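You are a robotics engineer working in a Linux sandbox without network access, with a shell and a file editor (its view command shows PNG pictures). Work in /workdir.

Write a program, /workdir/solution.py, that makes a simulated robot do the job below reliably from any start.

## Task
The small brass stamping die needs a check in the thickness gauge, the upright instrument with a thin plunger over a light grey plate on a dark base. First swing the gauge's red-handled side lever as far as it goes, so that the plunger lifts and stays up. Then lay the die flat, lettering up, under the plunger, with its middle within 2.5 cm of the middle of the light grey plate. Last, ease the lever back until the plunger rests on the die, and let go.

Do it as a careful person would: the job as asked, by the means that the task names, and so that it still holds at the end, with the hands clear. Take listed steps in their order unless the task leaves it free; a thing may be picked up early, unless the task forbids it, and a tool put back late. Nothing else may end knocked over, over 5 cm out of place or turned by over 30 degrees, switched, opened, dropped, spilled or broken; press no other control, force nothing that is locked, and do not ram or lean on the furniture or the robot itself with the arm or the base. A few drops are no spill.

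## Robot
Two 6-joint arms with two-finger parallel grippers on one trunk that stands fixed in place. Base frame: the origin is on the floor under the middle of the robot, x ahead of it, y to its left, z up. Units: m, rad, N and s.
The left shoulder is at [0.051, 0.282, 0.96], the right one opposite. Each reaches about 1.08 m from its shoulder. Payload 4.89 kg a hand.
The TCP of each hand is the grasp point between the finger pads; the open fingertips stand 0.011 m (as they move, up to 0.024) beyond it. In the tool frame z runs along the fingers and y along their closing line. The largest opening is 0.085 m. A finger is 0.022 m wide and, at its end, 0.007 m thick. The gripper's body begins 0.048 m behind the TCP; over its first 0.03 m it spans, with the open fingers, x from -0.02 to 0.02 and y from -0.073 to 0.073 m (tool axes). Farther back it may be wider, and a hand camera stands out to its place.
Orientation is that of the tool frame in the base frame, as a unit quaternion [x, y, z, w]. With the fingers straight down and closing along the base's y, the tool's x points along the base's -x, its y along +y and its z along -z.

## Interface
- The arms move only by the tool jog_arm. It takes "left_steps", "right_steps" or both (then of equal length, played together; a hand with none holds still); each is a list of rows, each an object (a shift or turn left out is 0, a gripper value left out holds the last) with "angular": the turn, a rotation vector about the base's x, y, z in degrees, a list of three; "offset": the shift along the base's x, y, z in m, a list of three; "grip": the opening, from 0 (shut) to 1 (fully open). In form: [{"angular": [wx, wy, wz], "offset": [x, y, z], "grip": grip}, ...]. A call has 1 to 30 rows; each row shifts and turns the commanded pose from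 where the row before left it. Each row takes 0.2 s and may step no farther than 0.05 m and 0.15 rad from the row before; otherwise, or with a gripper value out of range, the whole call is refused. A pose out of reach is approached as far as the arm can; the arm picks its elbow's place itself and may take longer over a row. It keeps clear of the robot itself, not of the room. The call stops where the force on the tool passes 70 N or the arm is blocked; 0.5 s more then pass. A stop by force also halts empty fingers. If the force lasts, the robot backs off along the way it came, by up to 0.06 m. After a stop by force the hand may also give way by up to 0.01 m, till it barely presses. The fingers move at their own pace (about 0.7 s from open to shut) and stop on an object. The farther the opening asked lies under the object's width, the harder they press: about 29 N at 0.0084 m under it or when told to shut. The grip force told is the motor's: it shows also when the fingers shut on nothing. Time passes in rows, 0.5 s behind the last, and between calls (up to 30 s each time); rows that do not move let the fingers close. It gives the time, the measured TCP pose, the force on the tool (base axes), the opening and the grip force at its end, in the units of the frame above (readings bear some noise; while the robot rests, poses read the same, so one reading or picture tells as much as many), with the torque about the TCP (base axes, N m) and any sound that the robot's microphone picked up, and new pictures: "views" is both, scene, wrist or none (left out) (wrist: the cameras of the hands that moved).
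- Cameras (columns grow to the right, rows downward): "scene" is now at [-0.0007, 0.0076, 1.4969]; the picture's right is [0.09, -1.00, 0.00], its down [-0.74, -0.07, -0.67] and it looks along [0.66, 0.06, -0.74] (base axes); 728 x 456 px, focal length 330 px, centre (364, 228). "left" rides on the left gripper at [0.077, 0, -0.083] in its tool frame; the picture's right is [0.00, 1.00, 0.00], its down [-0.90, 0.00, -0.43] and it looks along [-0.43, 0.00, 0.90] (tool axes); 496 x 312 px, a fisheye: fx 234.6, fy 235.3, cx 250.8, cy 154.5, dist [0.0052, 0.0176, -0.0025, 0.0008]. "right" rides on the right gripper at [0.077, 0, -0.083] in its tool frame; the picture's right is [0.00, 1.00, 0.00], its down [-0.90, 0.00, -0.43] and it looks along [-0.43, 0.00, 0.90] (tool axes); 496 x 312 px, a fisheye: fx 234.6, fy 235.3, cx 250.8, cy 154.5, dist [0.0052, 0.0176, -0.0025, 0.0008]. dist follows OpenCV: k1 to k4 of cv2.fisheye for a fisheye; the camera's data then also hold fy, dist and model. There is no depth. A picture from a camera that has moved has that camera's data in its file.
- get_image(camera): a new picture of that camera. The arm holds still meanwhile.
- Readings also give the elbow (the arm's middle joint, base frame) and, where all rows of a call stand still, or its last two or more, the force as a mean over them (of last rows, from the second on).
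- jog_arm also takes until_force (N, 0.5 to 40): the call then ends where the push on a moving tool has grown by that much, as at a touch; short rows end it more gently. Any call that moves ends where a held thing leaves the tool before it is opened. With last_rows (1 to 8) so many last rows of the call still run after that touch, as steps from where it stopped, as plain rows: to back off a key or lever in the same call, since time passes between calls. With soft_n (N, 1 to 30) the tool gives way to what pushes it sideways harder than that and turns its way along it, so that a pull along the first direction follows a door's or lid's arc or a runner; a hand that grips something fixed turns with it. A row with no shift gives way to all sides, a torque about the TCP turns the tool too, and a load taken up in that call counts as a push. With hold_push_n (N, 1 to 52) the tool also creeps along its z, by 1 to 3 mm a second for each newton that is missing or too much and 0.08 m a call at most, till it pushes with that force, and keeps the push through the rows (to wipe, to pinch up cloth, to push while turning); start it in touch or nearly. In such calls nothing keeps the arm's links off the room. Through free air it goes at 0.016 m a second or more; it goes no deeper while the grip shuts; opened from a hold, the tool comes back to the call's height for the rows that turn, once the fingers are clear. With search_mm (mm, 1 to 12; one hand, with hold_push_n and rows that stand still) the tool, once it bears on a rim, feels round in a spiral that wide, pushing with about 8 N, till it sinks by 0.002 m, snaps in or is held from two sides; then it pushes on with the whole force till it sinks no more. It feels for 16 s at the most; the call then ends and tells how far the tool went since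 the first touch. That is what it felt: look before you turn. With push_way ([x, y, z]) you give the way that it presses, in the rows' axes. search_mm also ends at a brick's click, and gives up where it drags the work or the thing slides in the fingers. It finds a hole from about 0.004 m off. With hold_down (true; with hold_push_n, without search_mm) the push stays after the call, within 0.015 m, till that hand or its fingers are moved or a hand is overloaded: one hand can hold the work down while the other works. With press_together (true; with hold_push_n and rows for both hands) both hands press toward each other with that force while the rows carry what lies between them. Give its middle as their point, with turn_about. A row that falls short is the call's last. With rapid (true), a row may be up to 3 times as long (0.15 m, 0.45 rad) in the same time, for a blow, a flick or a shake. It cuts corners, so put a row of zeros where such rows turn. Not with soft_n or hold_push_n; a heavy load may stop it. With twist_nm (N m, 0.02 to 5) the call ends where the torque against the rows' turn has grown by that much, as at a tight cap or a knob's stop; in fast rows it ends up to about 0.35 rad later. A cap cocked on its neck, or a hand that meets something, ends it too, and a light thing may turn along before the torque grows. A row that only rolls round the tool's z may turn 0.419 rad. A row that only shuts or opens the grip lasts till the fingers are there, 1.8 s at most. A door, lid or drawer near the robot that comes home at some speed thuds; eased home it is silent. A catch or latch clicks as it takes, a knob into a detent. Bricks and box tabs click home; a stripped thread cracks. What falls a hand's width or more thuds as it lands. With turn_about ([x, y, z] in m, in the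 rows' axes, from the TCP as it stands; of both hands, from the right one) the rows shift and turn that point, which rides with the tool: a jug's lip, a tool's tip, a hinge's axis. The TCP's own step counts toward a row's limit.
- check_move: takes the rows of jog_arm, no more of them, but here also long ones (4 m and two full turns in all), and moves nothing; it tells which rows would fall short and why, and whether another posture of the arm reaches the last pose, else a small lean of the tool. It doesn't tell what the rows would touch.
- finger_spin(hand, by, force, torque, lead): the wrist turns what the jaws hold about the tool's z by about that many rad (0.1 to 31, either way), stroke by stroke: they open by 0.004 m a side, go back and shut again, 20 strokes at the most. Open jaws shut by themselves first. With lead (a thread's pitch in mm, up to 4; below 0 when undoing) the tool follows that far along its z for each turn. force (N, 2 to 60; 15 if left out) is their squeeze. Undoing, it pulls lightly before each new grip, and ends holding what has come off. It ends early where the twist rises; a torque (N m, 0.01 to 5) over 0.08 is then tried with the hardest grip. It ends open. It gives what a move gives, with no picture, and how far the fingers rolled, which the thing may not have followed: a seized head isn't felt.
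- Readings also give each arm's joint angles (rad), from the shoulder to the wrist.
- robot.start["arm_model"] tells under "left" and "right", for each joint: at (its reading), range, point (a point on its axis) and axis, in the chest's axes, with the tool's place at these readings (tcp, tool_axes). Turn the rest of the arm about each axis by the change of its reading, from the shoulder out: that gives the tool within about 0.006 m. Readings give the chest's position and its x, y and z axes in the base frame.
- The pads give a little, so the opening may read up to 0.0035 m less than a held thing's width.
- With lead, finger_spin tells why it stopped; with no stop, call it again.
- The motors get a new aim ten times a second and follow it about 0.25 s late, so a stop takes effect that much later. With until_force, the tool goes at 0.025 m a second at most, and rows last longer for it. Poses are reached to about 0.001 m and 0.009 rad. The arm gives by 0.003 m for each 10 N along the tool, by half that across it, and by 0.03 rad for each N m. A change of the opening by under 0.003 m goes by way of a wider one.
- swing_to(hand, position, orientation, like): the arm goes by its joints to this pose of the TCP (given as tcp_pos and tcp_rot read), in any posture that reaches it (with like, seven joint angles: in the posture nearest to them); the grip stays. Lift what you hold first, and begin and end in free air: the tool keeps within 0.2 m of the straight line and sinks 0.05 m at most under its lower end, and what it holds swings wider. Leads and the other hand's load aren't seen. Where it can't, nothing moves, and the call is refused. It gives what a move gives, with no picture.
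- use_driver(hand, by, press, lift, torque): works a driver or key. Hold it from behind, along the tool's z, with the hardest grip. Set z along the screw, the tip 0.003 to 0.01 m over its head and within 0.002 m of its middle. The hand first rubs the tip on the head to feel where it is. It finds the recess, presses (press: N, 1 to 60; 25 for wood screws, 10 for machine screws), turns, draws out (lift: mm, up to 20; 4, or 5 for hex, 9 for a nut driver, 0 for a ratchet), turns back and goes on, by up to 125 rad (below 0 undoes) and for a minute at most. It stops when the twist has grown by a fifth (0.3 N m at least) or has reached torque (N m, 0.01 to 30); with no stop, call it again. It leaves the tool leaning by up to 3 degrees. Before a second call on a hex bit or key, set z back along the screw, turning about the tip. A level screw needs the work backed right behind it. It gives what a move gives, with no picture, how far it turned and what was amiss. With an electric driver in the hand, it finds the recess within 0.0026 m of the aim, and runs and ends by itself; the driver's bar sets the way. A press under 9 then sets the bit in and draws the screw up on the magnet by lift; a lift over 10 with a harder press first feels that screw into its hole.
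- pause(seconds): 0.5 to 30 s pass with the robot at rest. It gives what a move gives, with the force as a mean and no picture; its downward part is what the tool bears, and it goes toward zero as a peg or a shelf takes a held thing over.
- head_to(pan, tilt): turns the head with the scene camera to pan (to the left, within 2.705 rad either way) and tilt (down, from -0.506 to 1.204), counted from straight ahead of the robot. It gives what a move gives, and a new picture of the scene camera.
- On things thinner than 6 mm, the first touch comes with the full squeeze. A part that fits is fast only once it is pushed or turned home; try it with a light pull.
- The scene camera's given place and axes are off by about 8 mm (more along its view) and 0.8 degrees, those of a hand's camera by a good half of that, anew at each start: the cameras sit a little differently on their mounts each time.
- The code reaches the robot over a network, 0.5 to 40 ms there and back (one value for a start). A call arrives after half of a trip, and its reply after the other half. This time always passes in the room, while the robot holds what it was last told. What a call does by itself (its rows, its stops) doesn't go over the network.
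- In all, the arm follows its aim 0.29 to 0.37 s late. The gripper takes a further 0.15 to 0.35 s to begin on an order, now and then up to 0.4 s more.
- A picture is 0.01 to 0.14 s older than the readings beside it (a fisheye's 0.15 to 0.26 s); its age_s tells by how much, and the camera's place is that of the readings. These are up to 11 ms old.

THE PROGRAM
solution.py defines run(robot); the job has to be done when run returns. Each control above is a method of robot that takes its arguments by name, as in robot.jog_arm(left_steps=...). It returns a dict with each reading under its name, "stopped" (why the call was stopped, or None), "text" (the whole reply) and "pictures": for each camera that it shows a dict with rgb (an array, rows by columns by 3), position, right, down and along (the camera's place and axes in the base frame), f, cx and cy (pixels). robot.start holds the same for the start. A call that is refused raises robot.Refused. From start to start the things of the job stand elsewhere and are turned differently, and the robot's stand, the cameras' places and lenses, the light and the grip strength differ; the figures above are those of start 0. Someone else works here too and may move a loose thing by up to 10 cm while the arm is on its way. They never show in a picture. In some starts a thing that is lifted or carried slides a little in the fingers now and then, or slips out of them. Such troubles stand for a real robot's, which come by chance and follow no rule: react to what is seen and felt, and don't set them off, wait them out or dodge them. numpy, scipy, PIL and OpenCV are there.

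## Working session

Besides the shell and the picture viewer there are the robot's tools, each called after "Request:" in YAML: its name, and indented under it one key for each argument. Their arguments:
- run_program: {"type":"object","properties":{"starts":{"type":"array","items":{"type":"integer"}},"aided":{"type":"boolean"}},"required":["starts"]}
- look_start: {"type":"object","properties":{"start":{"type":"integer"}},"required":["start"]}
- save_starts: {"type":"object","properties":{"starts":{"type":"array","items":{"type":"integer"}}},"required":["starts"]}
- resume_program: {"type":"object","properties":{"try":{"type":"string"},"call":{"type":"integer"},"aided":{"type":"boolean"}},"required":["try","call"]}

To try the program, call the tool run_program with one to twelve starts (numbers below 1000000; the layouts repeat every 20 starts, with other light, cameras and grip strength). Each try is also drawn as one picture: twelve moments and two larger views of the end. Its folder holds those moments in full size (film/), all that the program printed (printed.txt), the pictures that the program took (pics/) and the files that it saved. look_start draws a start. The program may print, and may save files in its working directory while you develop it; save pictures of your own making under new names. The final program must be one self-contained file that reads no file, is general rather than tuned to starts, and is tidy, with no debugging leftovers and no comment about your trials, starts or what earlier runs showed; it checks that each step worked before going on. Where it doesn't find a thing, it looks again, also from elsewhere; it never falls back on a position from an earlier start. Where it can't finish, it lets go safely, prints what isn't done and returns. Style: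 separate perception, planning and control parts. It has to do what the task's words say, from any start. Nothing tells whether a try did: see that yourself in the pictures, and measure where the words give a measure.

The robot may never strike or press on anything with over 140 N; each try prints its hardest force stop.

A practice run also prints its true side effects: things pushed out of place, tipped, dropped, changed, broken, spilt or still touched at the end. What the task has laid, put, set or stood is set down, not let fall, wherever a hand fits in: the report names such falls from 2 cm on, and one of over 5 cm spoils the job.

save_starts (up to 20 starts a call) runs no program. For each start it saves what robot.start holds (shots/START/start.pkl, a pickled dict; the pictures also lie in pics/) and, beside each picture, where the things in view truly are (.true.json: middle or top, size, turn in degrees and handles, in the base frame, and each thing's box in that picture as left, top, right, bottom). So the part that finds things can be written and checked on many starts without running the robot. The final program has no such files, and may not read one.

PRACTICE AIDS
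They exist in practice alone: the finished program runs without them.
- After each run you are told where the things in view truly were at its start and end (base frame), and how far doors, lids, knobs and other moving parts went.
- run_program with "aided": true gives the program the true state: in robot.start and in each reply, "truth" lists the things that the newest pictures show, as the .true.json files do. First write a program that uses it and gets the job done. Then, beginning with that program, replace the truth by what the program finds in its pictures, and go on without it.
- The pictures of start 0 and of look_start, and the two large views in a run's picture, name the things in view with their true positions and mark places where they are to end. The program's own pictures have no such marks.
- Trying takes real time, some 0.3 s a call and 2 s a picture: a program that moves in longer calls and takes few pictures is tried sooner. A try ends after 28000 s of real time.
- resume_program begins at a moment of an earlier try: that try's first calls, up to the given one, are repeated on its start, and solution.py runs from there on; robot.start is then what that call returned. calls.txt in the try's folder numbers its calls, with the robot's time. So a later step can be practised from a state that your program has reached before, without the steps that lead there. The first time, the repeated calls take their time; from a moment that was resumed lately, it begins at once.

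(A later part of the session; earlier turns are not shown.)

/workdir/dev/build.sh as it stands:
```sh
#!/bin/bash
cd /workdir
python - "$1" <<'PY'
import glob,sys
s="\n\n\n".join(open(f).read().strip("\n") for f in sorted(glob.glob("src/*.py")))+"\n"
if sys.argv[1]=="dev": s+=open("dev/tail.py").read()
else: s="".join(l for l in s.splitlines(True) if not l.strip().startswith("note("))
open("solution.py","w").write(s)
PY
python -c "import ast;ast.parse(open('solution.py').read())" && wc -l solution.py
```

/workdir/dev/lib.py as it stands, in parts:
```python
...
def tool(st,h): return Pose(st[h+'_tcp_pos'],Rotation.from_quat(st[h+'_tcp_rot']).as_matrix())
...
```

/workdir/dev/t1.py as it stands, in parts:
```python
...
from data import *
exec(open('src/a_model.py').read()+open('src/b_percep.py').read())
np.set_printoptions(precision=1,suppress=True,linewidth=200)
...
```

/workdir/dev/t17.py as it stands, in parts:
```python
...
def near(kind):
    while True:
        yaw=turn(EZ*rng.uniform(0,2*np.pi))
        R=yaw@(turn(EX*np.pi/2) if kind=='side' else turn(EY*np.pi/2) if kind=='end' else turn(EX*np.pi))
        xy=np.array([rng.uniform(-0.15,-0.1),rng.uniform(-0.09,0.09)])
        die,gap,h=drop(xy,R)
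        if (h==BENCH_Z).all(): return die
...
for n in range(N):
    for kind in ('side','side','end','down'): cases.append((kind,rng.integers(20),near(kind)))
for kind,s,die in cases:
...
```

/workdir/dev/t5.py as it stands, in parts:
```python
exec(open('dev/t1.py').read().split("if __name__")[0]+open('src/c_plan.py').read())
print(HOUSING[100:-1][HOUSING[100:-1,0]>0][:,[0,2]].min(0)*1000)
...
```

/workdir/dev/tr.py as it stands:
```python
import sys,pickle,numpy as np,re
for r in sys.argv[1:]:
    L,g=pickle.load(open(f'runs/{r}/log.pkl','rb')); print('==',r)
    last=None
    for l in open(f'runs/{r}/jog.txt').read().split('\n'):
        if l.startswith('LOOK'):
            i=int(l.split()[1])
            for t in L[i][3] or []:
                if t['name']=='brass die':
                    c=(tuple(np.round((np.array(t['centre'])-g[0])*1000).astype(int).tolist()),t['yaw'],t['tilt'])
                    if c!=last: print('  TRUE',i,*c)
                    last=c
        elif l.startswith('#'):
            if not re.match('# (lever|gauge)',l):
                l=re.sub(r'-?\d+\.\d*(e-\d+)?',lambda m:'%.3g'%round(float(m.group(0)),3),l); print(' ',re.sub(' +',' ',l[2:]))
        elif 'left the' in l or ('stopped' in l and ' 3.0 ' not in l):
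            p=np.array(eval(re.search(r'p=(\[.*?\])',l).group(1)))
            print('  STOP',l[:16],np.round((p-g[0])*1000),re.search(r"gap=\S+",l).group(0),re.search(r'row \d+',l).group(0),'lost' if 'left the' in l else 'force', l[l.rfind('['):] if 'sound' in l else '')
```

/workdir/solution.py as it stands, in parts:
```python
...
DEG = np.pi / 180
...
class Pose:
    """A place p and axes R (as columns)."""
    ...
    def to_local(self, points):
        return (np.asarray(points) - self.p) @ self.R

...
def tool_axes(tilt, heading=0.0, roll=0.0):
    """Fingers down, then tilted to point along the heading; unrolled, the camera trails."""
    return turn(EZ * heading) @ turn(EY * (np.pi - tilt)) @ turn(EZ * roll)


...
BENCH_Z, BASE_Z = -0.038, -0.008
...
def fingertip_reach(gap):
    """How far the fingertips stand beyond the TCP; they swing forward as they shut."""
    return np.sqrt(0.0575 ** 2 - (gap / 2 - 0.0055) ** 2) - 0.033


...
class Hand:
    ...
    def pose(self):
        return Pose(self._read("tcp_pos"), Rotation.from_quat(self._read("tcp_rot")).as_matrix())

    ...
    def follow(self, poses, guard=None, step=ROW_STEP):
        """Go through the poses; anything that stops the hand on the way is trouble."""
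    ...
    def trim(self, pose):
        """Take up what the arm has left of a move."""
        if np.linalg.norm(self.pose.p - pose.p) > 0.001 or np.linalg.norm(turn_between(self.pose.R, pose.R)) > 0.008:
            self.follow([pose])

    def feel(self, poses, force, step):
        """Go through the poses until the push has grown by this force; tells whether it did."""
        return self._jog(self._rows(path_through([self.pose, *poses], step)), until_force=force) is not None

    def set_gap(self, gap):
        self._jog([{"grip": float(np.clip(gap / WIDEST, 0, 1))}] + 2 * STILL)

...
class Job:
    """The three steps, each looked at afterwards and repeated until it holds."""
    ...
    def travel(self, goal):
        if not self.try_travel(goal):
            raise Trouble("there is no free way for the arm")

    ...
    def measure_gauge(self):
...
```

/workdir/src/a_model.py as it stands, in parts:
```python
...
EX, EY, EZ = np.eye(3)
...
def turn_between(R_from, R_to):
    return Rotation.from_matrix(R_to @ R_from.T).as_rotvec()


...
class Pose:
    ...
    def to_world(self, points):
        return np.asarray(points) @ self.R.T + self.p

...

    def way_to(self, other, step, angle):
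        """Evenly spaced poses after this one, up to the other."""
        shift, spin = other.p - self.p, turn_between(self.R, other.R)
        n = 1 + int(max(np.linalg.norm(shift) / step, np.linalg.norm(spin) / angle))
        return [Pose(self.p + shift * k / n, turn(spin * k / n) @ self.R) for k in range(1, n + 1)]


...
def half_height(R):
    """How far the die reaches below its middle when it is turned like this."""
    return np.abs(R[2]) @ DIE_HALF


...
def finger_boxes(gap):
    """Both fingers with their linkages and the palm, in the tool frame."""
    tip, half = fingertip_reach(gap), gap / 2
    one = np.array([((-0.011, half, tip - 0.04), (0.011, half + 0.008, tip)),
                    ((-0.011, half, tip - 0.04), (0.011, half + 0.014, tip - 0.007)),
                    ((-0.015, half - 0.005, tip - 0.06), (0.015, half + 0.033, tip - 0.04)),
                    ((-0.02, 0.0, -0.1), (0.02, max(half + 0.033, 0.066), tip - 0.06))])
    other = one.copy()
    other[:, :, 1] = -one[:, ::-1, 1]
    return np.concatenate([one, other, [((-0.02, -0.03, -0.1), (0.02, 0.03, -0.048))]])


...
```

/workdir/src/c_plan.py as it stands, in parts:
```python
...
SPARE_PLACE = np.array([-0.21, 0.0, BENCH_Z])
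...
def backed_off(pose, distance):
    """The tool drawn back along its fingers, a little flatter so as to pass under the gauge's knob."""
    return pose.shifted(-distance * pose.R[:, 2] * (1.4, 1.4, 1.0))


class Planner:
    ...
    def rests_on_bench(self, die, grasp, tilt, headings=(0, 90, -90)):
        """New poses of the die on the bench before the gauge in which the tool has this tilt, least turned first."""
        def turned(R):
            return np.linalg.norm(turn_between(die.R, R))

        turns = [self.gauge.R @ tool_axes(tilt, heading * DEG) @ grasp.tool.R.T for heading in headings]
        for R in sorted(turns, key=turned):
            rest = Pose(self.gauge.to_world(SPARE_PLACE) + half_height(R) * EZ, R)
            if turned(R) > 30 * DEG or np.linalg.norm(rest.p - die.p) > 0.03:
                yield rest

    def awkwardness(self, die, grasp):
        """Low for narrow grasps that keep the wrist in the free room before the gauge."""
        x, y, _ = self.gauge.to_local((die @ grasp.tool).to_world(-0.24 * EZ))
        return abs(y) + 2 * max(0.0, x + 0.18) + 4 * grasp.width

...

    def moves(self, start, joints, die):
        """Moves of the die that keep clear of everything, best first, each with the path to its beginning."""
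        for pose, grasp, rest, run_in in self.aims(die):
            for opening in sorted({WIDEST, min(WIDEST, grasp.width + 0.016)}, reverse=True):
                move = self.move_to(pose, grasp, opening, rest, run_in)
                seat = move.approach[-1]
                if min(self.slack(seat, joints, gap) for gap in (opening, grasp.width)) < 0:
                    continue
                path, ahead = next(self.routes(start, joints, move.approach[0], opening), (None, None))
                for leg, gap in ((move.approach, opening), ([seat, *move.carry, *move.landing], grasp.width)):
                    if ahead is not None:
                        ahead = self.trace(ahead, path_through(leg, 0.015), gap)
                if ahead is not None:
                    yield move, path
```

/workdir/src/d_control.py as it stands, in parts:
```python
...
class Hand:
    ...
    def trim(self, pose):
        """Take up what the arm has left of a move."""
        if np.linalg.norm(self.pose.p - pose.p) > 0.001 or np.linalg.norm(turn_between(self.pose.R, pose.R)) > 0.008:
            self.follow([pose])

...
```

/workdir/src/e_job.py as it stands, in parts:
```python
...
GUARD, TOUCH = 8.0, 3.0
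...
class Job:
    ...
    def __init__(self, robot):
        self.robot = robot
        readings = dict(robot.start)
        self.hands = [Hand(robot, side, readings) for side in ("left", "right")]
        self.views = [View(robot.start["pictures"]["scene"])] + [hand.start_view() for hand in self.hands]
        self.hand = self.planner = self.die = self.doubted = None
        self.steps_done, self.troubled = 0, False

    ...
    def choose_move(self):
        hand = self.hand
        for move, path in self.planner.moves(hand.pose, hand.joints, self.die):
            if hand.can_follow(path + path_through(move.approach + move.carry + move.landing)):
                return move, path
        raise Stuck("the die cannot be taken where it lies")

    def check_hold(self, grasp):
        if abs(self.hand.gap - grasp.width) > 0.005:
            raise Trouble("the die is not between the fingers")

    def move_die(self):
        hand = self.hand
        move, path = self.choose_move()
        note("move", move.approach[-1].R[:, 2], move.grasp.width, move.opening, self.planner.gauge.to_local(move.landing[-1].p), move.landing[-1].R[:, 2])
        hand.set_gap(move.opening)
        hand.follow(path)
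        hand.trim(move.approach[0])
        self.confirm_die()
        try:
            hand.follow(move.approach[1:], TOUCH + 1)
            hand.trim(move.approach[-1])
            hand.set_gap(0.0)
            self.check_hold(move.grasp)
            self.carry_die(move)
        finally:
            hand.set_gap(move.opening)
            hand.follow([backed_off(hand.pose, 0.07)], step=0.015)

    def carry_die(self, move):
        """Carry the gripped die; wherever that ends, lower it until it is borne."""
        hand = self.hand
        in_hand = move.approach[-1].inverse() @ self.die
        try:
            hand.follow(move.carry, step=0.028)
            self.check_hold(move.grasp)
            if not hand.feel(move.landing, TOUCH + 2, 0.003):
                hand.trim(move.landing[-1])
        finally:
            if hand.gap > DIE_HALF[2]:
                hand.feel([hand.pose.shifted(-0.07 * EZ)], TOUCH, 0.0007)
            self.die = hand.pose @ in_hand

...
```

Request:
run_program:
  starts: [23,28,22,35]
  aided: true

```text
start 23: the program ran to its end; ended at 267 s after 167 calls; force stops 0; side effects: none; picture: runs/015_start23/film.png
truly, at the start (base frame, m): thickness gauge lifting lever middle [0.6, 0.099, 1.0], turned to -0.0 degrees (shut 0.0, open 60.0); brass die middle [0.421, 0.191, 0.808], turned -90.0 degrees; thickness gauge anvil top [0.605, 0.18, 0.838], turned -90.0 degrees; thickness gauge power switch middle [0.577, 0.18, 0.99], turned to 0.0 degrees (shut 0.0, open 90.0); thickness gauge foot middle [0.625, 0.18, 0.893], slid to -0.0 (shut 0.0, open 0.04)
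truly, at the end (base frame, m): thickness gauge lifting lever middle [0.607, 0.099, 1.03], turned to 23.7 degrees (shut 0.0, open 60.0); brass die middle [0.612, 0.179, 0.846], turned -90.0 degrees; thickness gauge anvil top [0.605, 0.18, 0.838], turned -90.0 degrees; thickness gauge power switch middle [0.577, 0.18, 0.99], turned to 0.0 degrees (shut 0.0, open 90.0); thickness gauge foot middle [0.625, 0.18, 0.909], slid to 0.0158 (shut 0.0, open 0.04); counting scale tare button middle [0.517, -0.4, 0.86], slid to -0.0 (shut 0.0, open 0.005); star bow middle [0.32, -0.436, 0.813], turned -123.0 degrees; star bow middle [0.32, -0.508, 0.813], turned -14.0 degrees; star bow middle [0.39, -0.436, 0.813], turned -161.0 degrees; counting scale mode switch middle [0.54, -0.5, 0.863], turned to 0.0 degrees (shut 0.0, open 90.0); star bow middle [0.39, -0.508, 0.813], turned -161.0 degrees; star bow middle [0.32, -0.364, 0.813], turned -40.0 degrees; parts tray middle [0.355, -0.4, 0.815], turned -90.0 degrees; board coupon middle [0.405, -0.166, 0.801], turned -92.0 degrees; star bow middle [0.39, -0.364, 0.813], turned -55.0 degrees
truly, parts that move: thickness gauge lifting lever turns from 0 (shut) to 60 (open) degrees: -0 at the start, -0 to 60 on the way, 23.7 at the end; thickness gauge power switch turns from 0 (shut) to 90 (open) degrees: 0 at the start, 0 to 0 on the way, 0 at the end; thickness gauge foot slides from 0 (shut) to 40 (open) mm: -0 at the start, -0 to 40 on the way, 15.8 at the end; counting scale tare button slides from 0 (shut) to 5 (open) mm: -0 at the start, -0 to -0 on the way, -0 at the end; counting scale mode switch turns from 0 (shut) to 90 (open) degrees: 0 at the start, 0 to 0 on the way, 0 at the end; counting scale power switch turns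 from 0 (shut) to 90 (open) degrees: 0 at the start, 0 to 0 on the way, 0 at the end
Trying again: the die does not show where it was found.
Done: the plunger rests on the die.

start 28: the program ran to its end; ended at 275 s after 174 calls; force stops 0; side effects: none; picture: runs/015_start28/film.png
truly, at the start (base frame, m): thickness gauge lifting lever middle [0.6, 0.099, 1.0], turned to -0.0 degrees (shut 0.0, open 60.0); brass die middle [0.296, 0.256, 0.808], turned -90.0 degrees; thickness gauge anvil top [0.605, 0.18, 0.838], turned -90.0 degrees; thickness gauge power switch middle [0.577, 0.18, 0.99], turned to 0.0 degrees (shut 0.0, open 90.0); counting scale power switch middle [0.54, -0.3, 0.863], turned to 0.0 degrees (shut 0.0, open 90.0); board coupon middle [0.505, -0.101, 0.801], turned -90.0 degrees; board coupon middle [0.405, -0.101, 0.801], turned -92.0 degrees; board coupon middle [0.305, -0.101, 0.801], turned -93.0 degrees; star bow middle [0.39, -0.292, 0.813], turned -95.0 degrees; counting scale tare button middle [0.517, -0.4, 0.86], slid to -0.0 (shut 0.0, open 0.005); star bow middle [0.32, -0.292, 0.813], turned -20.0 degrees
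truly, at the end (base frame, m): thickness gauge lifting lever middle [0.607, 0.099, 1.03], turned to 23.7 degrees (shut 0.0, open 60.0); brass die middle [0.605, 0.181, 0.846], turned 179.0 degrees; thickness gauge anvil top [0.605, 0.18, 0.838], turned -90.0 degrees; thickness gauge power switch middle [0.577, 0.18, 0.99], turned to 0.0 degrees (shut 0.0, open 90.0); thickness gauge foot middle [0.625, 0.18, 0.909], slid to 0.0158 (shut 0.0, open 0.04); board coupon middle [0.405, -0.101, 0.801], turned -92.0 degrees; board coupon middle [0.305, -0.101, 0.801], turned -93.0 degrees; board coupon middle [0.505, -0.101, 0.801], turned -90.0 degrees; counting scale tare button middle [0.517, -0.4, 0.86], slid to -0.0 (shut 0.0, open 0.005); star bow middle [0.32, -0.436, 0.813], turned -123.0 degrees; star bow middle [0.32, -0.508, 0.813], turned -14.0 degrees; star bow middle [0.39, -0.436, 0.813], turned -161.0 degrees; counting scale mode switch middle [0.54, -0.5, 0.863], turned to 0.0 degrees (shut 0.0, open 90.0); star bow middle [0.39, -0.508, 0.813], turned -161.0 degrees; star bow middle [0.32, -0.364, 0.813], turned -40.0 degrees; parts tray middle [0.355, -0.4, 0.815], turned -90.0 degrees
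truly, parts that move: thickness gauge lifting lever turns from 0 (shut) to 60 (open) degrees: -0 at the start, -0 to 60 on the way, 23.7 at the end; thickness gauge power switch turns from 0 (shut) to 90 (open) degrees: 0 at the start, 0 to 0 on the way, 0 at the end; counting scale power switch turns from 0 (shut) to 90 (open) degrees: 0 at the start, 0 to 0 on the way, 0 at the end; counting scale tare button slides from 0 (shut) to 5 (open) mm: -0 at the start, -0 to -0 on the way, -0 at the end; counting scale mode switch turns from 0 (shut) to 90 (open) degrees: 0 at the start, 0 to 0 on the way, 0 at the end; thickness gauge foot slides from 0 (shut) to 40 (open) mm: -0 at the start, -0 to 40 on the way, 15.8 at the end
Trying again: the die does not show where it was found.
Done: the plunger rests on the die.

start 22: the program ran to its end; ended at 1064 s after 789 calls; force stops 0; side effects: none; picture: runs/015_start22/film.png
truly, at the start (base frame, m): thickness gauge lifting lever middle [0.75, 0.099, 1.0], turned to -0.0 degrees (shut 0.0, open 60.0); brass die middle [0.602, 0.166, 0.808], turned -90.0 degrees; thickness gauge anvil top [0.755, 0.18, 0.838], turned -90.0 degrees
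truly, at the end (base frame, m): thickness gauge lifting lever middle [0.787, 0.099, 1.064], turned to 59.2 degrees (shut 0.0, open 60.0); brass die middle [0.602, 0.166, 0.808], turned -90.0 degrees; thickness gauge anvil top [0.755, 0.18, 0.838], turned -90.0 degrees; thickness gauge power switch middle [0.727, 0.18, 0.99], turned to 0.0 degrees (shut 0.0, open 90.0); thickness gauge foot middle [0.775, 0.18, 0.932], slid to 0.0395 (shut 0.0, open 0.04)
truly, parts that move: thickness gauge lifting lever turns from 0 (shut) to 60 (open) degrees: -0 at the start, -0 to 60 on the way, 59.2 at the end; thickness gauge power switch turns from 0 (shut) to 90 (open) degrees: 0 at the start, 0 to 0 on the way, 0 at the end; thickness gauge foot slides from 0 (shut) to 40 (open) mm: -0 at the start, -0 to 40 on the way, 39.5 at the end; counting scale power switch turns from 0 (shut) to 90 (open) degrees: 0 at the start, 0 to 0 on the way, 0 at the end
d.
Trying again: stopped in row 2 (left hand): the force on the tool changed by as much as was asked.
Trying again: stopped in row 2 (left hand): the force on the tool changed by as much as was asked.
Trying again: stopped in row 2 (left hand): the force on the tool changed by as much as was asked.
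Trying again: stopped in row 2 (left hand): the force on the tool changed by as much as was asked.
Trying again: stopped in row 2 (left hand): the force on the tool changed by as much as was asked.
Trying again: stopped in row 2 (left hand): the force on the tool changed by as much as was asked.
Trying again: stopped in row 2 (left hand): the force on the tool changed by as much as was asked.
Trying again: stopped in row 2 (left hand): the force on the tool changed by as much as was asked.
Trying again: stopped in row 2 (left hand): the force on the tool changed by as much as was asked.
Trying again: stopped in row 2 (left hand): the force on the tool changed by as much as was asked.
Trying again: stopped in row 2 (left hand): the force on the tool changed by as much as was asked.
Trying again: stopped in row 2 (left hand): the force on the tool changed by as much as was asked.
Trying again: stopped in row 2 (left hand): the force on the tool changed by as much as was asked.
Trying again: stopped in row 2 (left hand): the force on the tool changed by as much as was asked.
Trying again: stopped in row 2 (left hand): the force on the tool changed by as much as was asked.
Trying again: stopped in row 2 (left hand): the force on the tool changed by as much as was asked.
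Trying again: stopped in row 2 (left hand): the force on the tool changed by as much as was asked.
Trying again: stopped in row 2 (left hand): the force on the tool changed by as much as was asked.
Trying again: stopped in row 2 (left hand): the force on the tool changed by as much as was asked.
Trying again: stopped in row 2 (left hand): the force on the tool changed by as much as was asked.
Trying again: stopped in row 2 (left hand): the force on the tool changed by as much as was asked.
Trying again: stopped in row 2 (left hand): the force on the tool changed by as much as was asked.
Trying again: stopped in row 2 (left hand): the force on the tool changed by as much as was asked.
Trying again: stopped in row 2 (left hand): the force on the tool changed by as much as was asked.
Not done: lay the die under the plunger; ease the lever back onto the die. Reason: it did not work out in many attempts.

start 35: the program ran to its end; ended at 294 s after 191 calls; force stops 0; side effects: none; picture: runs/015_start35/film.png
truly, at the start (base frame, m): thickness gauge lifting lever middle [0.75, 0.099, 1.0], turned to -0.0 degrees (shut 0.0, open 60.0); brass die middle [0.546, 0.231, 0.808], turned -90.0 degrees; thickness gauge anvil top [0.755, 0.18, 0.838], turned -90.0 degrees; thickness gauge power switch middle [0.727, 0.18, 0.99], turned to 0.0 degrees (shut 0.0, open 90.0); board coupon middle [0.553, -0.05, 0.801], turned -93.0 degrees; star bow middle [0.47, -0.292, 0.813], turned -20.0 degrees; star bow middle [0.54, -0.292, 0.813], turned -95.0 degrees; counting scale power switch middle [0.69, -0.3, 0.863], turned to 0.0 degrees (shut 0.0, open 90.0); thickness gauge foot middle [0.775, 0.18, 0.893], slid to -0.0 (shut 0.0, open 0.04);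 board coupon middle [0.653, -0.05, 0.801], turned -92.0 degrees
truly, at the end (base frame, m): thickness gauge lifting lever middle [0.757, 0.099, 1.03], turned to 23.7 degrees (shut 0.0, open 60.0); brass die middle [0.754, 0.179, 0.846], turned 0.0 degrees; thickness gauge anvil top [0.755, 0.18, 0.838], turned -90.0 degrees; thickness gauge power switch middle [0.727, 0.18, 0.99], turned to 0.0 degrees (shut 0.0, open 90.0); thickness gauge foot middle [0.775, 0.18, 0.909], slid to 0.0158 (shut 0.0, open 0.04); board coupon middle [0.553, -0.05, 0.801], turned -93.0 degrees; board coupon middle [0.653, -0.05, 0.801], turned -92.0 degrees; board coupon middle [0.753, -0.05, 0.801], turned -90.0 degrees
truly, parts that move: thickness gauge lifting lever turns from 0 (shut) to 60 (open) degrees: -0 at the start, -0 to 60 on the way, 23.7 at the end; thickness gauge power switch turns from 0 (shut) to 90 (open) degrees: 0 at the start, 0 to 0 on the way, 0 at the end; counting scale power switch turns from 0 (shut) to 90 (open) degrees: 0 at the start, 0 to 0 on the way, 0 at the end; thickness gauge foot slides from 0 (shut) to 40 (open) mm: -0 at the start, -0 to 40 on the way, 15.8 at the end
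Trying again: the die does not show where it was found.
Trying again: the die does not show where it was found.
Done: the plunger rests on the die.
```

```bash
cd /workdir && python dev/tr.py 015_start23 015_start28 015_start35 | cut -c1-130; python dev/tr.py 015_start22 | head -24| cut -c1-130;  grep -n "row 2 " -B5 -A2 runs/015_start22/jog.txt | cut -c1-160 | head -24
```

```text
== 015_start23
  TRUE 0 (-184, 11, -30) -90.0 0
  flat 0.92 0.022
  die [-0.185 0.011 -0.03 ] 89.1 [-0 -0e+00 1e+00]
  move [ 0.707 -0.011 -0.707] 0.07 0.085 [-0.145 -0.013 0] [ 0.245 0.663 -0.707]
  confirm 1 [-0 0.001 -0]
  STOP  87.7 l n=17 5.0 [-145.  -11.    4.] gap=0.0698 row 17 force 
  TRUE 7 (-141, 1, -16) 159.0 90
  flat 0.074 0.008
  leaning 0.664 [0.352 0.936 0.015]
  evidence [0, 0, 0, 0, 0, 0, 0.042, 0.003]
  die [-0.141 0.002 -0.015] -20.6 [-0.352 -0.936 -0.015]
  move [ 0.004 0.014 -1] 0.016 0.085 [-0.21 -0 0.007] [ 0 -0 -1]
  confirm 0.068 [ 0.001 -0.002 0 ]
  flat 0.127 0.009
  leaning 0.657 [0.352 0.936 0.011 ]
  evidence [0, 0, 0, 0, 0, 0, 0.043, 0.008]
  die [-0.141 0.002 -0.016] -20.6 [-0.352 -0.936 -0.011 ]
  move [ 0.002 0.011 -1] 0.016 0.085 [-0.21 -0 0.007] [ 0 -0 -1]
  confirm 0.072 [ 0.001 -0 0]
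  TRUE 18 (-210, 2, -16) 180.0 90
  flat 0.048 0.015
  leaning 0.788 [ 0.011 -1 -0.015]
  evidence [0, 0, 0.023, 0, 0, -0.006, 0, 0]
  die [-0.21 0.002 -0.015 ] 0.599 [ 0.011 -1 -0.015]
  move [-0 0.654 -0.756] 0.07 0.085 [-0.006 -0 0.025] [ 0.766 -0.003 -0.643]
  confirm 1 [-0 0.001 -0]
  TRUE 24 (7, -1, 8) -90.0 0
  flat 1 0.026
  die [ 0.006 -0 0.008] 89.4 [0 0e+00 1e+00]
  confirm 0.864 [ 0 -0.001 -0 ]
== 015_start28
  TRUE 0 (-308, 75, -30) -90.0 0
  flat 0.891 0.031
  die [-0.309 0.075 -0.03] -90.8 [0 0 1]
  move [ 0.01 0.707 -0.707] 0.045 0.085 [-0.134 0.016 0.017] [-0.244 -0.664 -0.707]
  confirm 1 [ 0 -0 -0]
  TRUE 7 (-140, 1, -3) 160.0 90
  flat 0.074 0.011
  leaning 0.624 [0.348 0.937 0.019]
  evidence [0, 0, 0, 0, 0, 0, -0.007, -0.007]
  die [-0.142 0.001 -0.003] 106 [0.348 0.937 0.019]
  move [-0.007 0.023 -1] 0.016 0.085 [-0.21 0 0.032] [ 0 -0 -1]
  confirm 0.674 [ 0.006 -0.01 0]
  flat 0.053 0.01
  leaning 0.658 [0.344 0.939 0.018]
  evidence [0, 0, 0, 0, 0, 0, -0.007, -0.006]
  die [-0.142 0.002 -0.003] 103 [0.344 0.939 0.018]
  move [-0.005 0.021 -1] 0.016 0.085 [-0.21 0 0.032] [ 0 -0 -1]
  confirm 0.651 [ 0.006 -0.01 -0 ]
  TRUE 18 (-209, 1, -3) -7.0 90
  flat 0.062 -0.002
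  leaning 0.785 [-0.001 -1 -0.003 ]
  evidence [0, 0, -0.007, 0, 0, 0.017, 0, 0]
  die [-0.211 0.001 -0.003 ] 169 [0.001 1 0.003 ]
  move [-0.013 -0.64 -0.768] 0.045 0.085 [-0.017 0 0.029] [ 0.766 -0.003 -0.643]
  confirm 0.801 [ 0.001 -0.001 0]
  TRUE 24 (1, 0, 8) 179.0 0
  flat 0.957 0.019
  die [-0.001 0.002 0.008] 179 [0 0e+00 1e+00]
  confirm 0.896 [-0 0 -0 ]
== 015_start35
  TRUE 0 (-208, 52, -31) -90.0 0
  flat 0.92 0.01
  die [-0.209 0.05 -0.03] 89.7 [0 0 1]
  move [-0.004 -0.707 -0.707] 0.045 0.085 [-0.134 0.016 0.017] [-0.244 -0.664 -0.707]
  confirm 0.826 [ 0 -0.001 0 ]
  TRUE 7 (-139, 0, -4) 71.0 90
  flat 0.232 0.002
  leaning 0.697 [-0.334 -0.942 -0.022]
  evidence [0, 0, -0.007, -0.006, 0, 0, 0, 0]
  die [-0.14 -0.002 -0.004] -127 [0.334 0.942 0.022]
  move [ 0.014 0.018 -1] 0.016 0.085 [-0.21 0 0.032] [ 0 -0 -1]
  confirm 0.87 [-0.007 0.004 -0]
  flat 0.259 0.001
  leaning 0.721 [-0.324 -0.946 -0.015]
  evidence [0, 0, -0.007, -0.006, 0, 0, 0, 0]
  die [-0.139 -0.002 -0.004] -124 [0.324 0.946 0.015]
  move [ 0.009 0.013 -1] 0.016 0.085 [-0.21 0 0.032] [ 0 -0 -1]
  confirm 0.87 [-0.016 0.009 0]
  TRUE 18 (-211, 0, -4) 91.0 90
  flat 0.207 0.009
  leaning 0.869 [-0.003 1 0.006]
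  evidence [0, 0.01, 0, 0, 0, 0, -0.008, 0]
  die [-0.211 -0.002 -0.004] -124 [-0.003 1 0.006]
  move [ 0.005 -0.638 -0.77 ] 0.045 0.085 [-0.017 -0 0.029] [ 0.766 -0.003 -0.643]
  confirm 0.368 [-0.002 0 0 ]
  flat 0.228 0.01
  leaning 0.871 [ 0.008 -1 -0.01]
  evidence [0, 0, -0.008, 0, 0, 0.013, 0, 0]
  die [-0.211 -0.002 -0.003] -140 [-0.008 1 0.01]
  move [ 0.015 -0.635 -0.772] 0.045 0.085 [-0.017 -0 0.029] [ 0.766 -0.003 -0.643]
  confirm 0.396 [-0.002 0 0]
  TRUE 29 (0, 0, 7) 0.0 0
  flat 1 0.009
  die [-0.001 -0.001 0.008] 0.187 [0 0e+00 1e+00]
  confirm 0.869 [ 0 -0.001 -0 ]
== 015_start22
  TRUE 0 (-153, -14, -30) -90.0 0
  flat 0.92 0.019
  die [-0.154 -0.015 -0.03 ] 89.6 [-0 0e+00 1e+00]
  move [-0.005 -0.707 -0.707] 0.045 0.085 [-0.134 0.016 0.017] [-0.242 -0.664 -0.707]
  confirm 1 [-0.001 0 -0]
  STOP  71.4 l n=4 4.0  [-154.   17.   -0.] gap=0.0849 row 2 force 
  flat 0.92 0.017
  leaning 0.915 [-0.004 -0.007 1 ]
  evidence [0.017, 0.046, 0.06, 0.038, 0, 0, 0, 0]
  die [-0.154 -0.014 -0.03 ] 89.5 [-0 0e+00 1e+00]
  move [-0.006 -0.707 -0.707] 0.045 0.085 [-0.134 0.016 0.017] [-0.242 -0.664 -0.707]
  confirm 1 [-0 0 -0]
  STOP 105.7 l n=4 4.0  [-154.   19.    0.] gap=0.0852 row 2 force 
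  flat 0.92 0.016
  leaning 0.91 [0.005 0.003 1 ]
  evidence [0.016, 0.045, 0.055, 0.037, 0, 0, 0, 0]
  die [-0.154 -0.015 -0.03 ] 89.8 [-0 0 1]
  move [-0.003 -0.707 -0.707] 0.045 0.085 [-0.134 0.016 0.017] [-0.242 -0.664 -0.707]
  confirm 1 [-0.001 0 -0]
  STOP 140.4 l n=4 4.0  [-155.   18.    0.] gap=0.0847 row 2 force 
  flat 0.913 0.018
  leaning 0.915 [-0.004 -0.006 1 ]
  evidence [0.018, 0.045, 0.058, 0.035, 0, 0, 0, 0]
36- 65.8 l n=16  p=[0.6016, 0.221, 0.8794] gap=0.0853 F=[-0.2, 0.2, 0.3] mF=[-0.11, -0.25, 0.03]  
37- 67.0 l n=3  p=[0.6014, 0.2201, 0.8787] gap=0.0853 F=[0.1, -0.2, -0.7] mF=[0.0, 0.14, -0.01]  
38- 68.1 l n=2  p=[0.6014, 0.2201, 0.8787] gap=0.0853 F=[-0.7, -0.6, -1.0] mF=[0.18, -0.05, 0.18]  
39-LOOK 6
40-# confirm 1.0 [-0.0007  0.0001 -0.0001]
41: 71.4 l n=4 4.0 p=[0.6011, 0.1962, 0.8375] gap=0.0849 F=[-3.2, -0.8, 1.2] mF=[0.18, -0.05, 0.18] stopped in row 2 (left hand): the force on the tool changed 
42- 72.6 l n=3  p=[0.6013, 0.1967, 0.8376] gap=0.0849 F=[-1.9, -1.3, 0.6] mF=[-2.09, -1.49, 1.54]  
43- 74.9 l n=8  p=[0.6023, 0.267, 0.8865] gap=0.0852 F=[-0.6, 0.2, -0.4] mF=[-0.14, -0.18, 0.16]  
--
63-100.3 l n=15  p=[0.6024, 0.2205, 0.88] gap=0.0852 F=[0.3, 0.2, -0.4] mF=[0.43, -0.13, 0.05]  
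64-101.5 l n=3  p=[0.6025, 0.2194, 0.8792] gap=0.0852 F=[-0.1, -0.3, 0.2] mF=[0.26, -0.32, 0.05]  
65-102.6 l n=2  p=[0.6025, 0.2195, 0.8792] gap=0.0852 F=[0.1, -0.2, 0.2] mF=[-0.24, 0.14, 0.17]  
66-LOOK 11
67-# confirm 1.0 [-0.0004  0.0004 -0.0001]
68:105.7 l n=4 4.0 p=[0.6009, 0.199, 0.8379] gap=0.0852 F=[-0.1, -0.3, 0.0] mF=[-0.24, 0.14, 0.17] stopped in row 2 (left hand): the force on the tool changed b
69-107.0 l n=3  p=[0.601, 0.1991, 0.838] gap=0.0852 F=[-0.4, 1.4, -0.9] mF=[-0.45, 0.0, -0.12]  
70-109.2 l n=8  p=[0.6022, 0.2696, 0.887] gap=0.0852 F=[1.0, -1.0, 0.4] mF=[-0.14, -0.11, 0.33]  
--
90-134.9 l n=15  p=[0.5999, 0.2198, 0.8796] gap=0.0852 F=[0.3, -0.4, -0.6] mF=[0.39, -0.05, -0.21]  
91-136.2 l n=3  p=[0.6014, 0.2189, 0.8782] gap=0.0852 F=[0.1, 0.0, -0.5] mF=[-0.09, 0.17, -0.11]  
92-137.2 l n=2  p=[0.6014, 0.2189, 0.8782] gap=0.0852 F=[-1.0, 0.7, -0.6] mF=[-0.07, 0.05, 0.01]  
93-LOOK 16
94-# confirm 1.0 [-0.0005  0.0001 -0.0001]
95:140.4 l n=4 4.0 p=[0.6008, 0.1979, 0.8379] gap=0.0847 F=[-2.9, -0.4, 1.4] mF=[-0.07, 0.05, 0.01] stopped in row 2 (left hand): the force on the tool changed Exception ignored on flushing sys.stdout:
BrokenPipeError: [Errno 32] Broken pipe
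```

```bash
cd /workdir && dev/build.sh final && cat >> solution.py <<'E'


def run(robot):
    job = Job(robot); job.measure_gauge()
    hand, P = job.hand, job.planner
    for gap in (0.085, 0.061):
        hand.set_gap(gap)
        def at(x, z):
            return P.gauge @ Pose((x, 0.05, z), tool_axes(0.0, -90 * DEG))
        job.travel(at(-0.2, 0.1))
        for d in (0.003, 0.007, 0.010, 0.013, 0.016, 0.019, 0.022, 0.026):
            x = -0.095 - gap / 2 - d
            top = at(x, BASE_Z + fingertip_reach(gap) + 0.006)
            hand.follow([top], 4); hand.trim(top); hand.trim(top)
            hit = hand.feel([at(x, BENCH_Z + fingertip_reach(gap) + 0.003)], 2.5, 0.0007)
            p = P.gauge.to_local(hand.pose.p)
            print("gap %.0f d %.1f hit %s depth %.1f" % (hand.gap * 1000, (-0.095 - gap / 2 - p[0]) * 1000, hit, (BASE_Z - p[2] + fingertip_reach(gap)) * 1000), hand.readings["left_wrist_force"])
            hand.follow([top])
E
```

```text
1214 solution.py
```

Request:
run_program:
  starts: [0]
  aided: true

```text
start 0: the program ran to its end; ended at 187 s after 79 calls; force stops 0; side effects: none; picture: runs/016_start0/film.png
truly, at the start (base frame, m): thickness gauge lifting lever middle [0.8, 0.099, 1.0], turned to -0.0 degrees (shut 0.0, open 60.0); brass die middle [0.468, 0.313, 0.808], turned -90.0 degrees; thickness gauge anvil top [0.805, 0.18, 0.838], turned -90.0 degrees
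truly, at the end (base frame, m): thickness gauge lifting lever middle [0.8, 0.099, 1.0], turned to -0.0 degrees (shut 0.0, open 60.0); brass die middle [0.468, 0.313, 0.808], turned -90.0 degrees; thickness gauge anvil top [0.805, 0.18, 0.838], turned -90.0 degrees; thickness gauge foot middle [0.825, 0.18, 0.893], slid to -0.0 (shut 0.0, open 0.04); thickness gauge power switch middle [0.777, 0.18, 0.99], turned to 0.0 degrees (shut 0.0, open 90.0); board coupon middle [0.605, -0.104, 0.801], turned -92.0 degrees; board coupon middle [0.705, -0.104, 0.801], turned -90.0 degrees; board coupon middle [0.505, -0.104, 0.801], turned -93.0 degrees
truly, parts that move: thickness gauge lifting lever turns from 0 (shut) to 60 (open) degrees: -0 at the start, -0 to -0 on the way, -0 at the end; thickness gauge power switch turns from 0 (shut) to 90 (open) degrees: 0 at the start, 0 to 0 on the way, 0 at the end; thickness gauge foot slides from 0 (shut) to 40 (open) mm: -0 at the start, -0 to -0 on the way, -0 at the end
gap 85 d 2.5 hit True depth 0.6 [0.4, 0.5, -0.2]
gap 85 d 7.1 hit True depth 0.8 [0.6, 0.2, 0.4]
gap 85 d 9.6 hit True depth 0.8 [-0.7, -0.5, 0.2]
gap 85 d 12.7 hit True depth 6.5 [-0.4, -0.5, 1.4]
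gap 85 d 16.7 hit True depth 6.9 [-0.2, -0.1, 0.9]
gap 85 d 19.8 hit False depth 27.8 [-0.5, 0.1, 0.2]
gap 85 d 22.1 hit False depth 27.9 [-0.4, -0.3, 1.4]
gap 85 d 25.9 hit False depth 27.4 [-0.2, 0.2, 0.4]
gap 61 d 3.5 hit True depth 0.5 [-0.1, 0.3, 1.0]
gap 61 d 7.0 hit True depth 0.6 [-0.6, -0.3, 0.8]
gap 61 d 10.0 hit True depth 0.4 [0.3, 0.5, -0.5]
gap 61 d 12.8 hit True depth 6.1 [-0.3, -0.4, 1.4]
gap 61 d 15.7 hit True depth 6.6 [-0.6, -0.1, 1.3]
gap 61 d 18.9 hit True depth 11.0 [0.1, -0.4, 0.6]
gap 61 d 22.2 hit False depth 28.1 [0.5, 1.1, 0.2]
gap 61 d 26.3 hit False depth 27.2 [0.1, 0.3, -0.2]
```

```bash
cd /workdir && python - <<'E'
p='src/a_model.py'; s=open(p).read()
s=s.replace("(0.011, half + 0.008, tip))","(0.011, half + 0.012, tip))").replace("(0.011, half + 0.014, tip - 0.007))","(0.011, half + 0.021, tip - 0.005))")
s=s.replace('''    def way_to(self''','''    def is_near(self, other, distance, angle):
        return np.linalg.norm(other.p - self.p) < distance and np.linalg.norm(turn_between(self.R, other.R)) < angle

    def way_to(self''')
open(p,'w').write(s)
p='src/c_plan.py'; s=open(p).read()
old=s[s.index("        def turned(R):"):s.index("    def awkwardness")]
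new='''        turns = [self.gauge.R @ tool_axes(tilt, heading * DEG) @ grasp.tool.R.T for heading in headings]
        for R in sorted(turns, key=lambda R: np.linalg.norm(turn_between(die.R, R))):
            rest = Pose(self.gauge.to_world(SPARE_PLACE) + half_height(R) * EZ, R)
            if not rest.is_near(die, 0.03, 30 * DEG):
                yield rest

'''
s=s.replace(old,new)
s=s.replace('''    def moves(self, start, joints, die):
        """Moves of the die that keep clear of everything, best first, each with the path to its beginning."""
''','''    def moves(self, start, joints, die, blocked=()):
        """Moves of the die that keep clear of everything, best first, each with the path to its beginning.

        blocked: moves whose way of gripping is not to be used again.
        """
''')
s=s.replace('''                seat = move.approach[-1]
                if min(''','''                seat = move.approach[-1]
                if any(opening == other.opening and seat.is_near(other.approach[-1], 0.004, 8 * DEG) for other in blocked):
                    continue
                if min(''')
s=s.replace("if any(opening == other.opening and seat.is_near(other.approach[-1], 0.004, 8 * DEG) for other in blocked):","if any(opening == m.opening and seat.is_near(m.approach[-1], 0.004, 8 * DEG) for m in blocked):")
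open(p,'w').write(s)
p='src/d_control.py'; s=open(p).read()
s=s.replace("if np.linalg.norm(self.pose.p - pose.p) > 0.001 or np.linalg.norm(turn_between(self.pose.R, pose.R)) > 0.008:","if not self.pose.is_near(pose, 0.001, 0.008):")
open(p,'w').write(s)
p='src/e_job.py'; s=open(p).read()
s=s.replace("self.planner.moves(hand.pose, hand.joints, self.die):","self.planner.moves(hand.pose, hand.joints, self.die, self.blocked):")
s=s.replace("self.steps_done, self.troubled = 0, False","self.steps_done, self.troubled, self.blocked = 0, False, []")
old=s[s.index("        try:\n            hand.follow(move.approach[1:]"):s.index("    def carry_die")]
new='''        try:
            self.grip_die(move)
            self.carry_die(move)
        finally:
            hand.set_gap(move.opening)
            hand.follow([backed_off(hand.pose, 0.07)], step=0.015)

    def grip_die(self, move):
        hand = self.hand
        try:
            hand.follow(move.approach[1:], TOUCH + 1)
            hand.trim(move.approach[-1])
            hand.set_gap(0.0)
            self.check_hold(move.grasp)
        except Trouble:
            self.blocked.append(move)
            raise

'''
s=s.replace(old,new)
open(p,'w').write(s)
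E
(timeout 570 python dev/t9.py 11 150 & timeout 570 python dev/t10.py 8 12; wait)
```

```text
3 [-148.9   73.4] -7 stage 0.6s
{'direct': 149, 'stage': 1}
1 lean [-100.7   28.1   -1.1] [-0.41, 0.1, -0.91] [0.91, 0.0, -0.41] dsD 8.4s
[(('down', 'dsD'), 1), (('down', 'sD'), 11), (('end', 'D'), 9), (('end', 'sD'), 3), (('lean', 'dsD'), 4), (('lean', 'fD'), 7), (('lean', 'sD'), 1), (('onplate', 'D'), 12), (('plate', 'D'), 11), (('plate', 'fD'), 1), (('side', 'D'), 6), (('side', 'sD'), 6)]
```

```bash
cd /workdir && sed -i "s/if kind=='end' else turn(EX\*np.pi))/if kind=='end' else np.eye(3) if kind=='up' else turn(EX*np.pi))/; s/for kind in ('side','side','end','down'): cases/for kind in ('up','up','side','end','down'): cases/" dev/t17.py && (timeout 570 python dev/t17.py 13 16 & timeout 570 python dev/t17.py 14 16; wait)
```

```text
[(('103', 'pD'), 2), (('down', 'ddsD'), 1), (('down', 'dsD'), 3), (('down', 'sD'), 12), (('end', 'D'), 9), (('end', 'pD'), 7), (('side', 'D'), 7), (('side', 'pD'), 9), (('up', 'D'), 32)]
[(('103', 'pD'), 2), (('down', 'dsD'), 5), (('down', 'sD'), 11), (('end', 'D'), 8), (('end', 'pD'), 8), (('side', 'D'), 5), (('side', 'pD'), 11), (('up', 'D'), 31), (('up', 'fD'), 1)]
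```

```bash
cd /workdir && dev/build.sh final && awk 'length>120' solution.py; grep -n "note(\|open(\|truth" solution.py; md5sum solution.py; cp solution.py dev/final_v2.py
```

```text
1227 solution.py
02679649d424a6bd2bda70ead4f77482  solution.py
```

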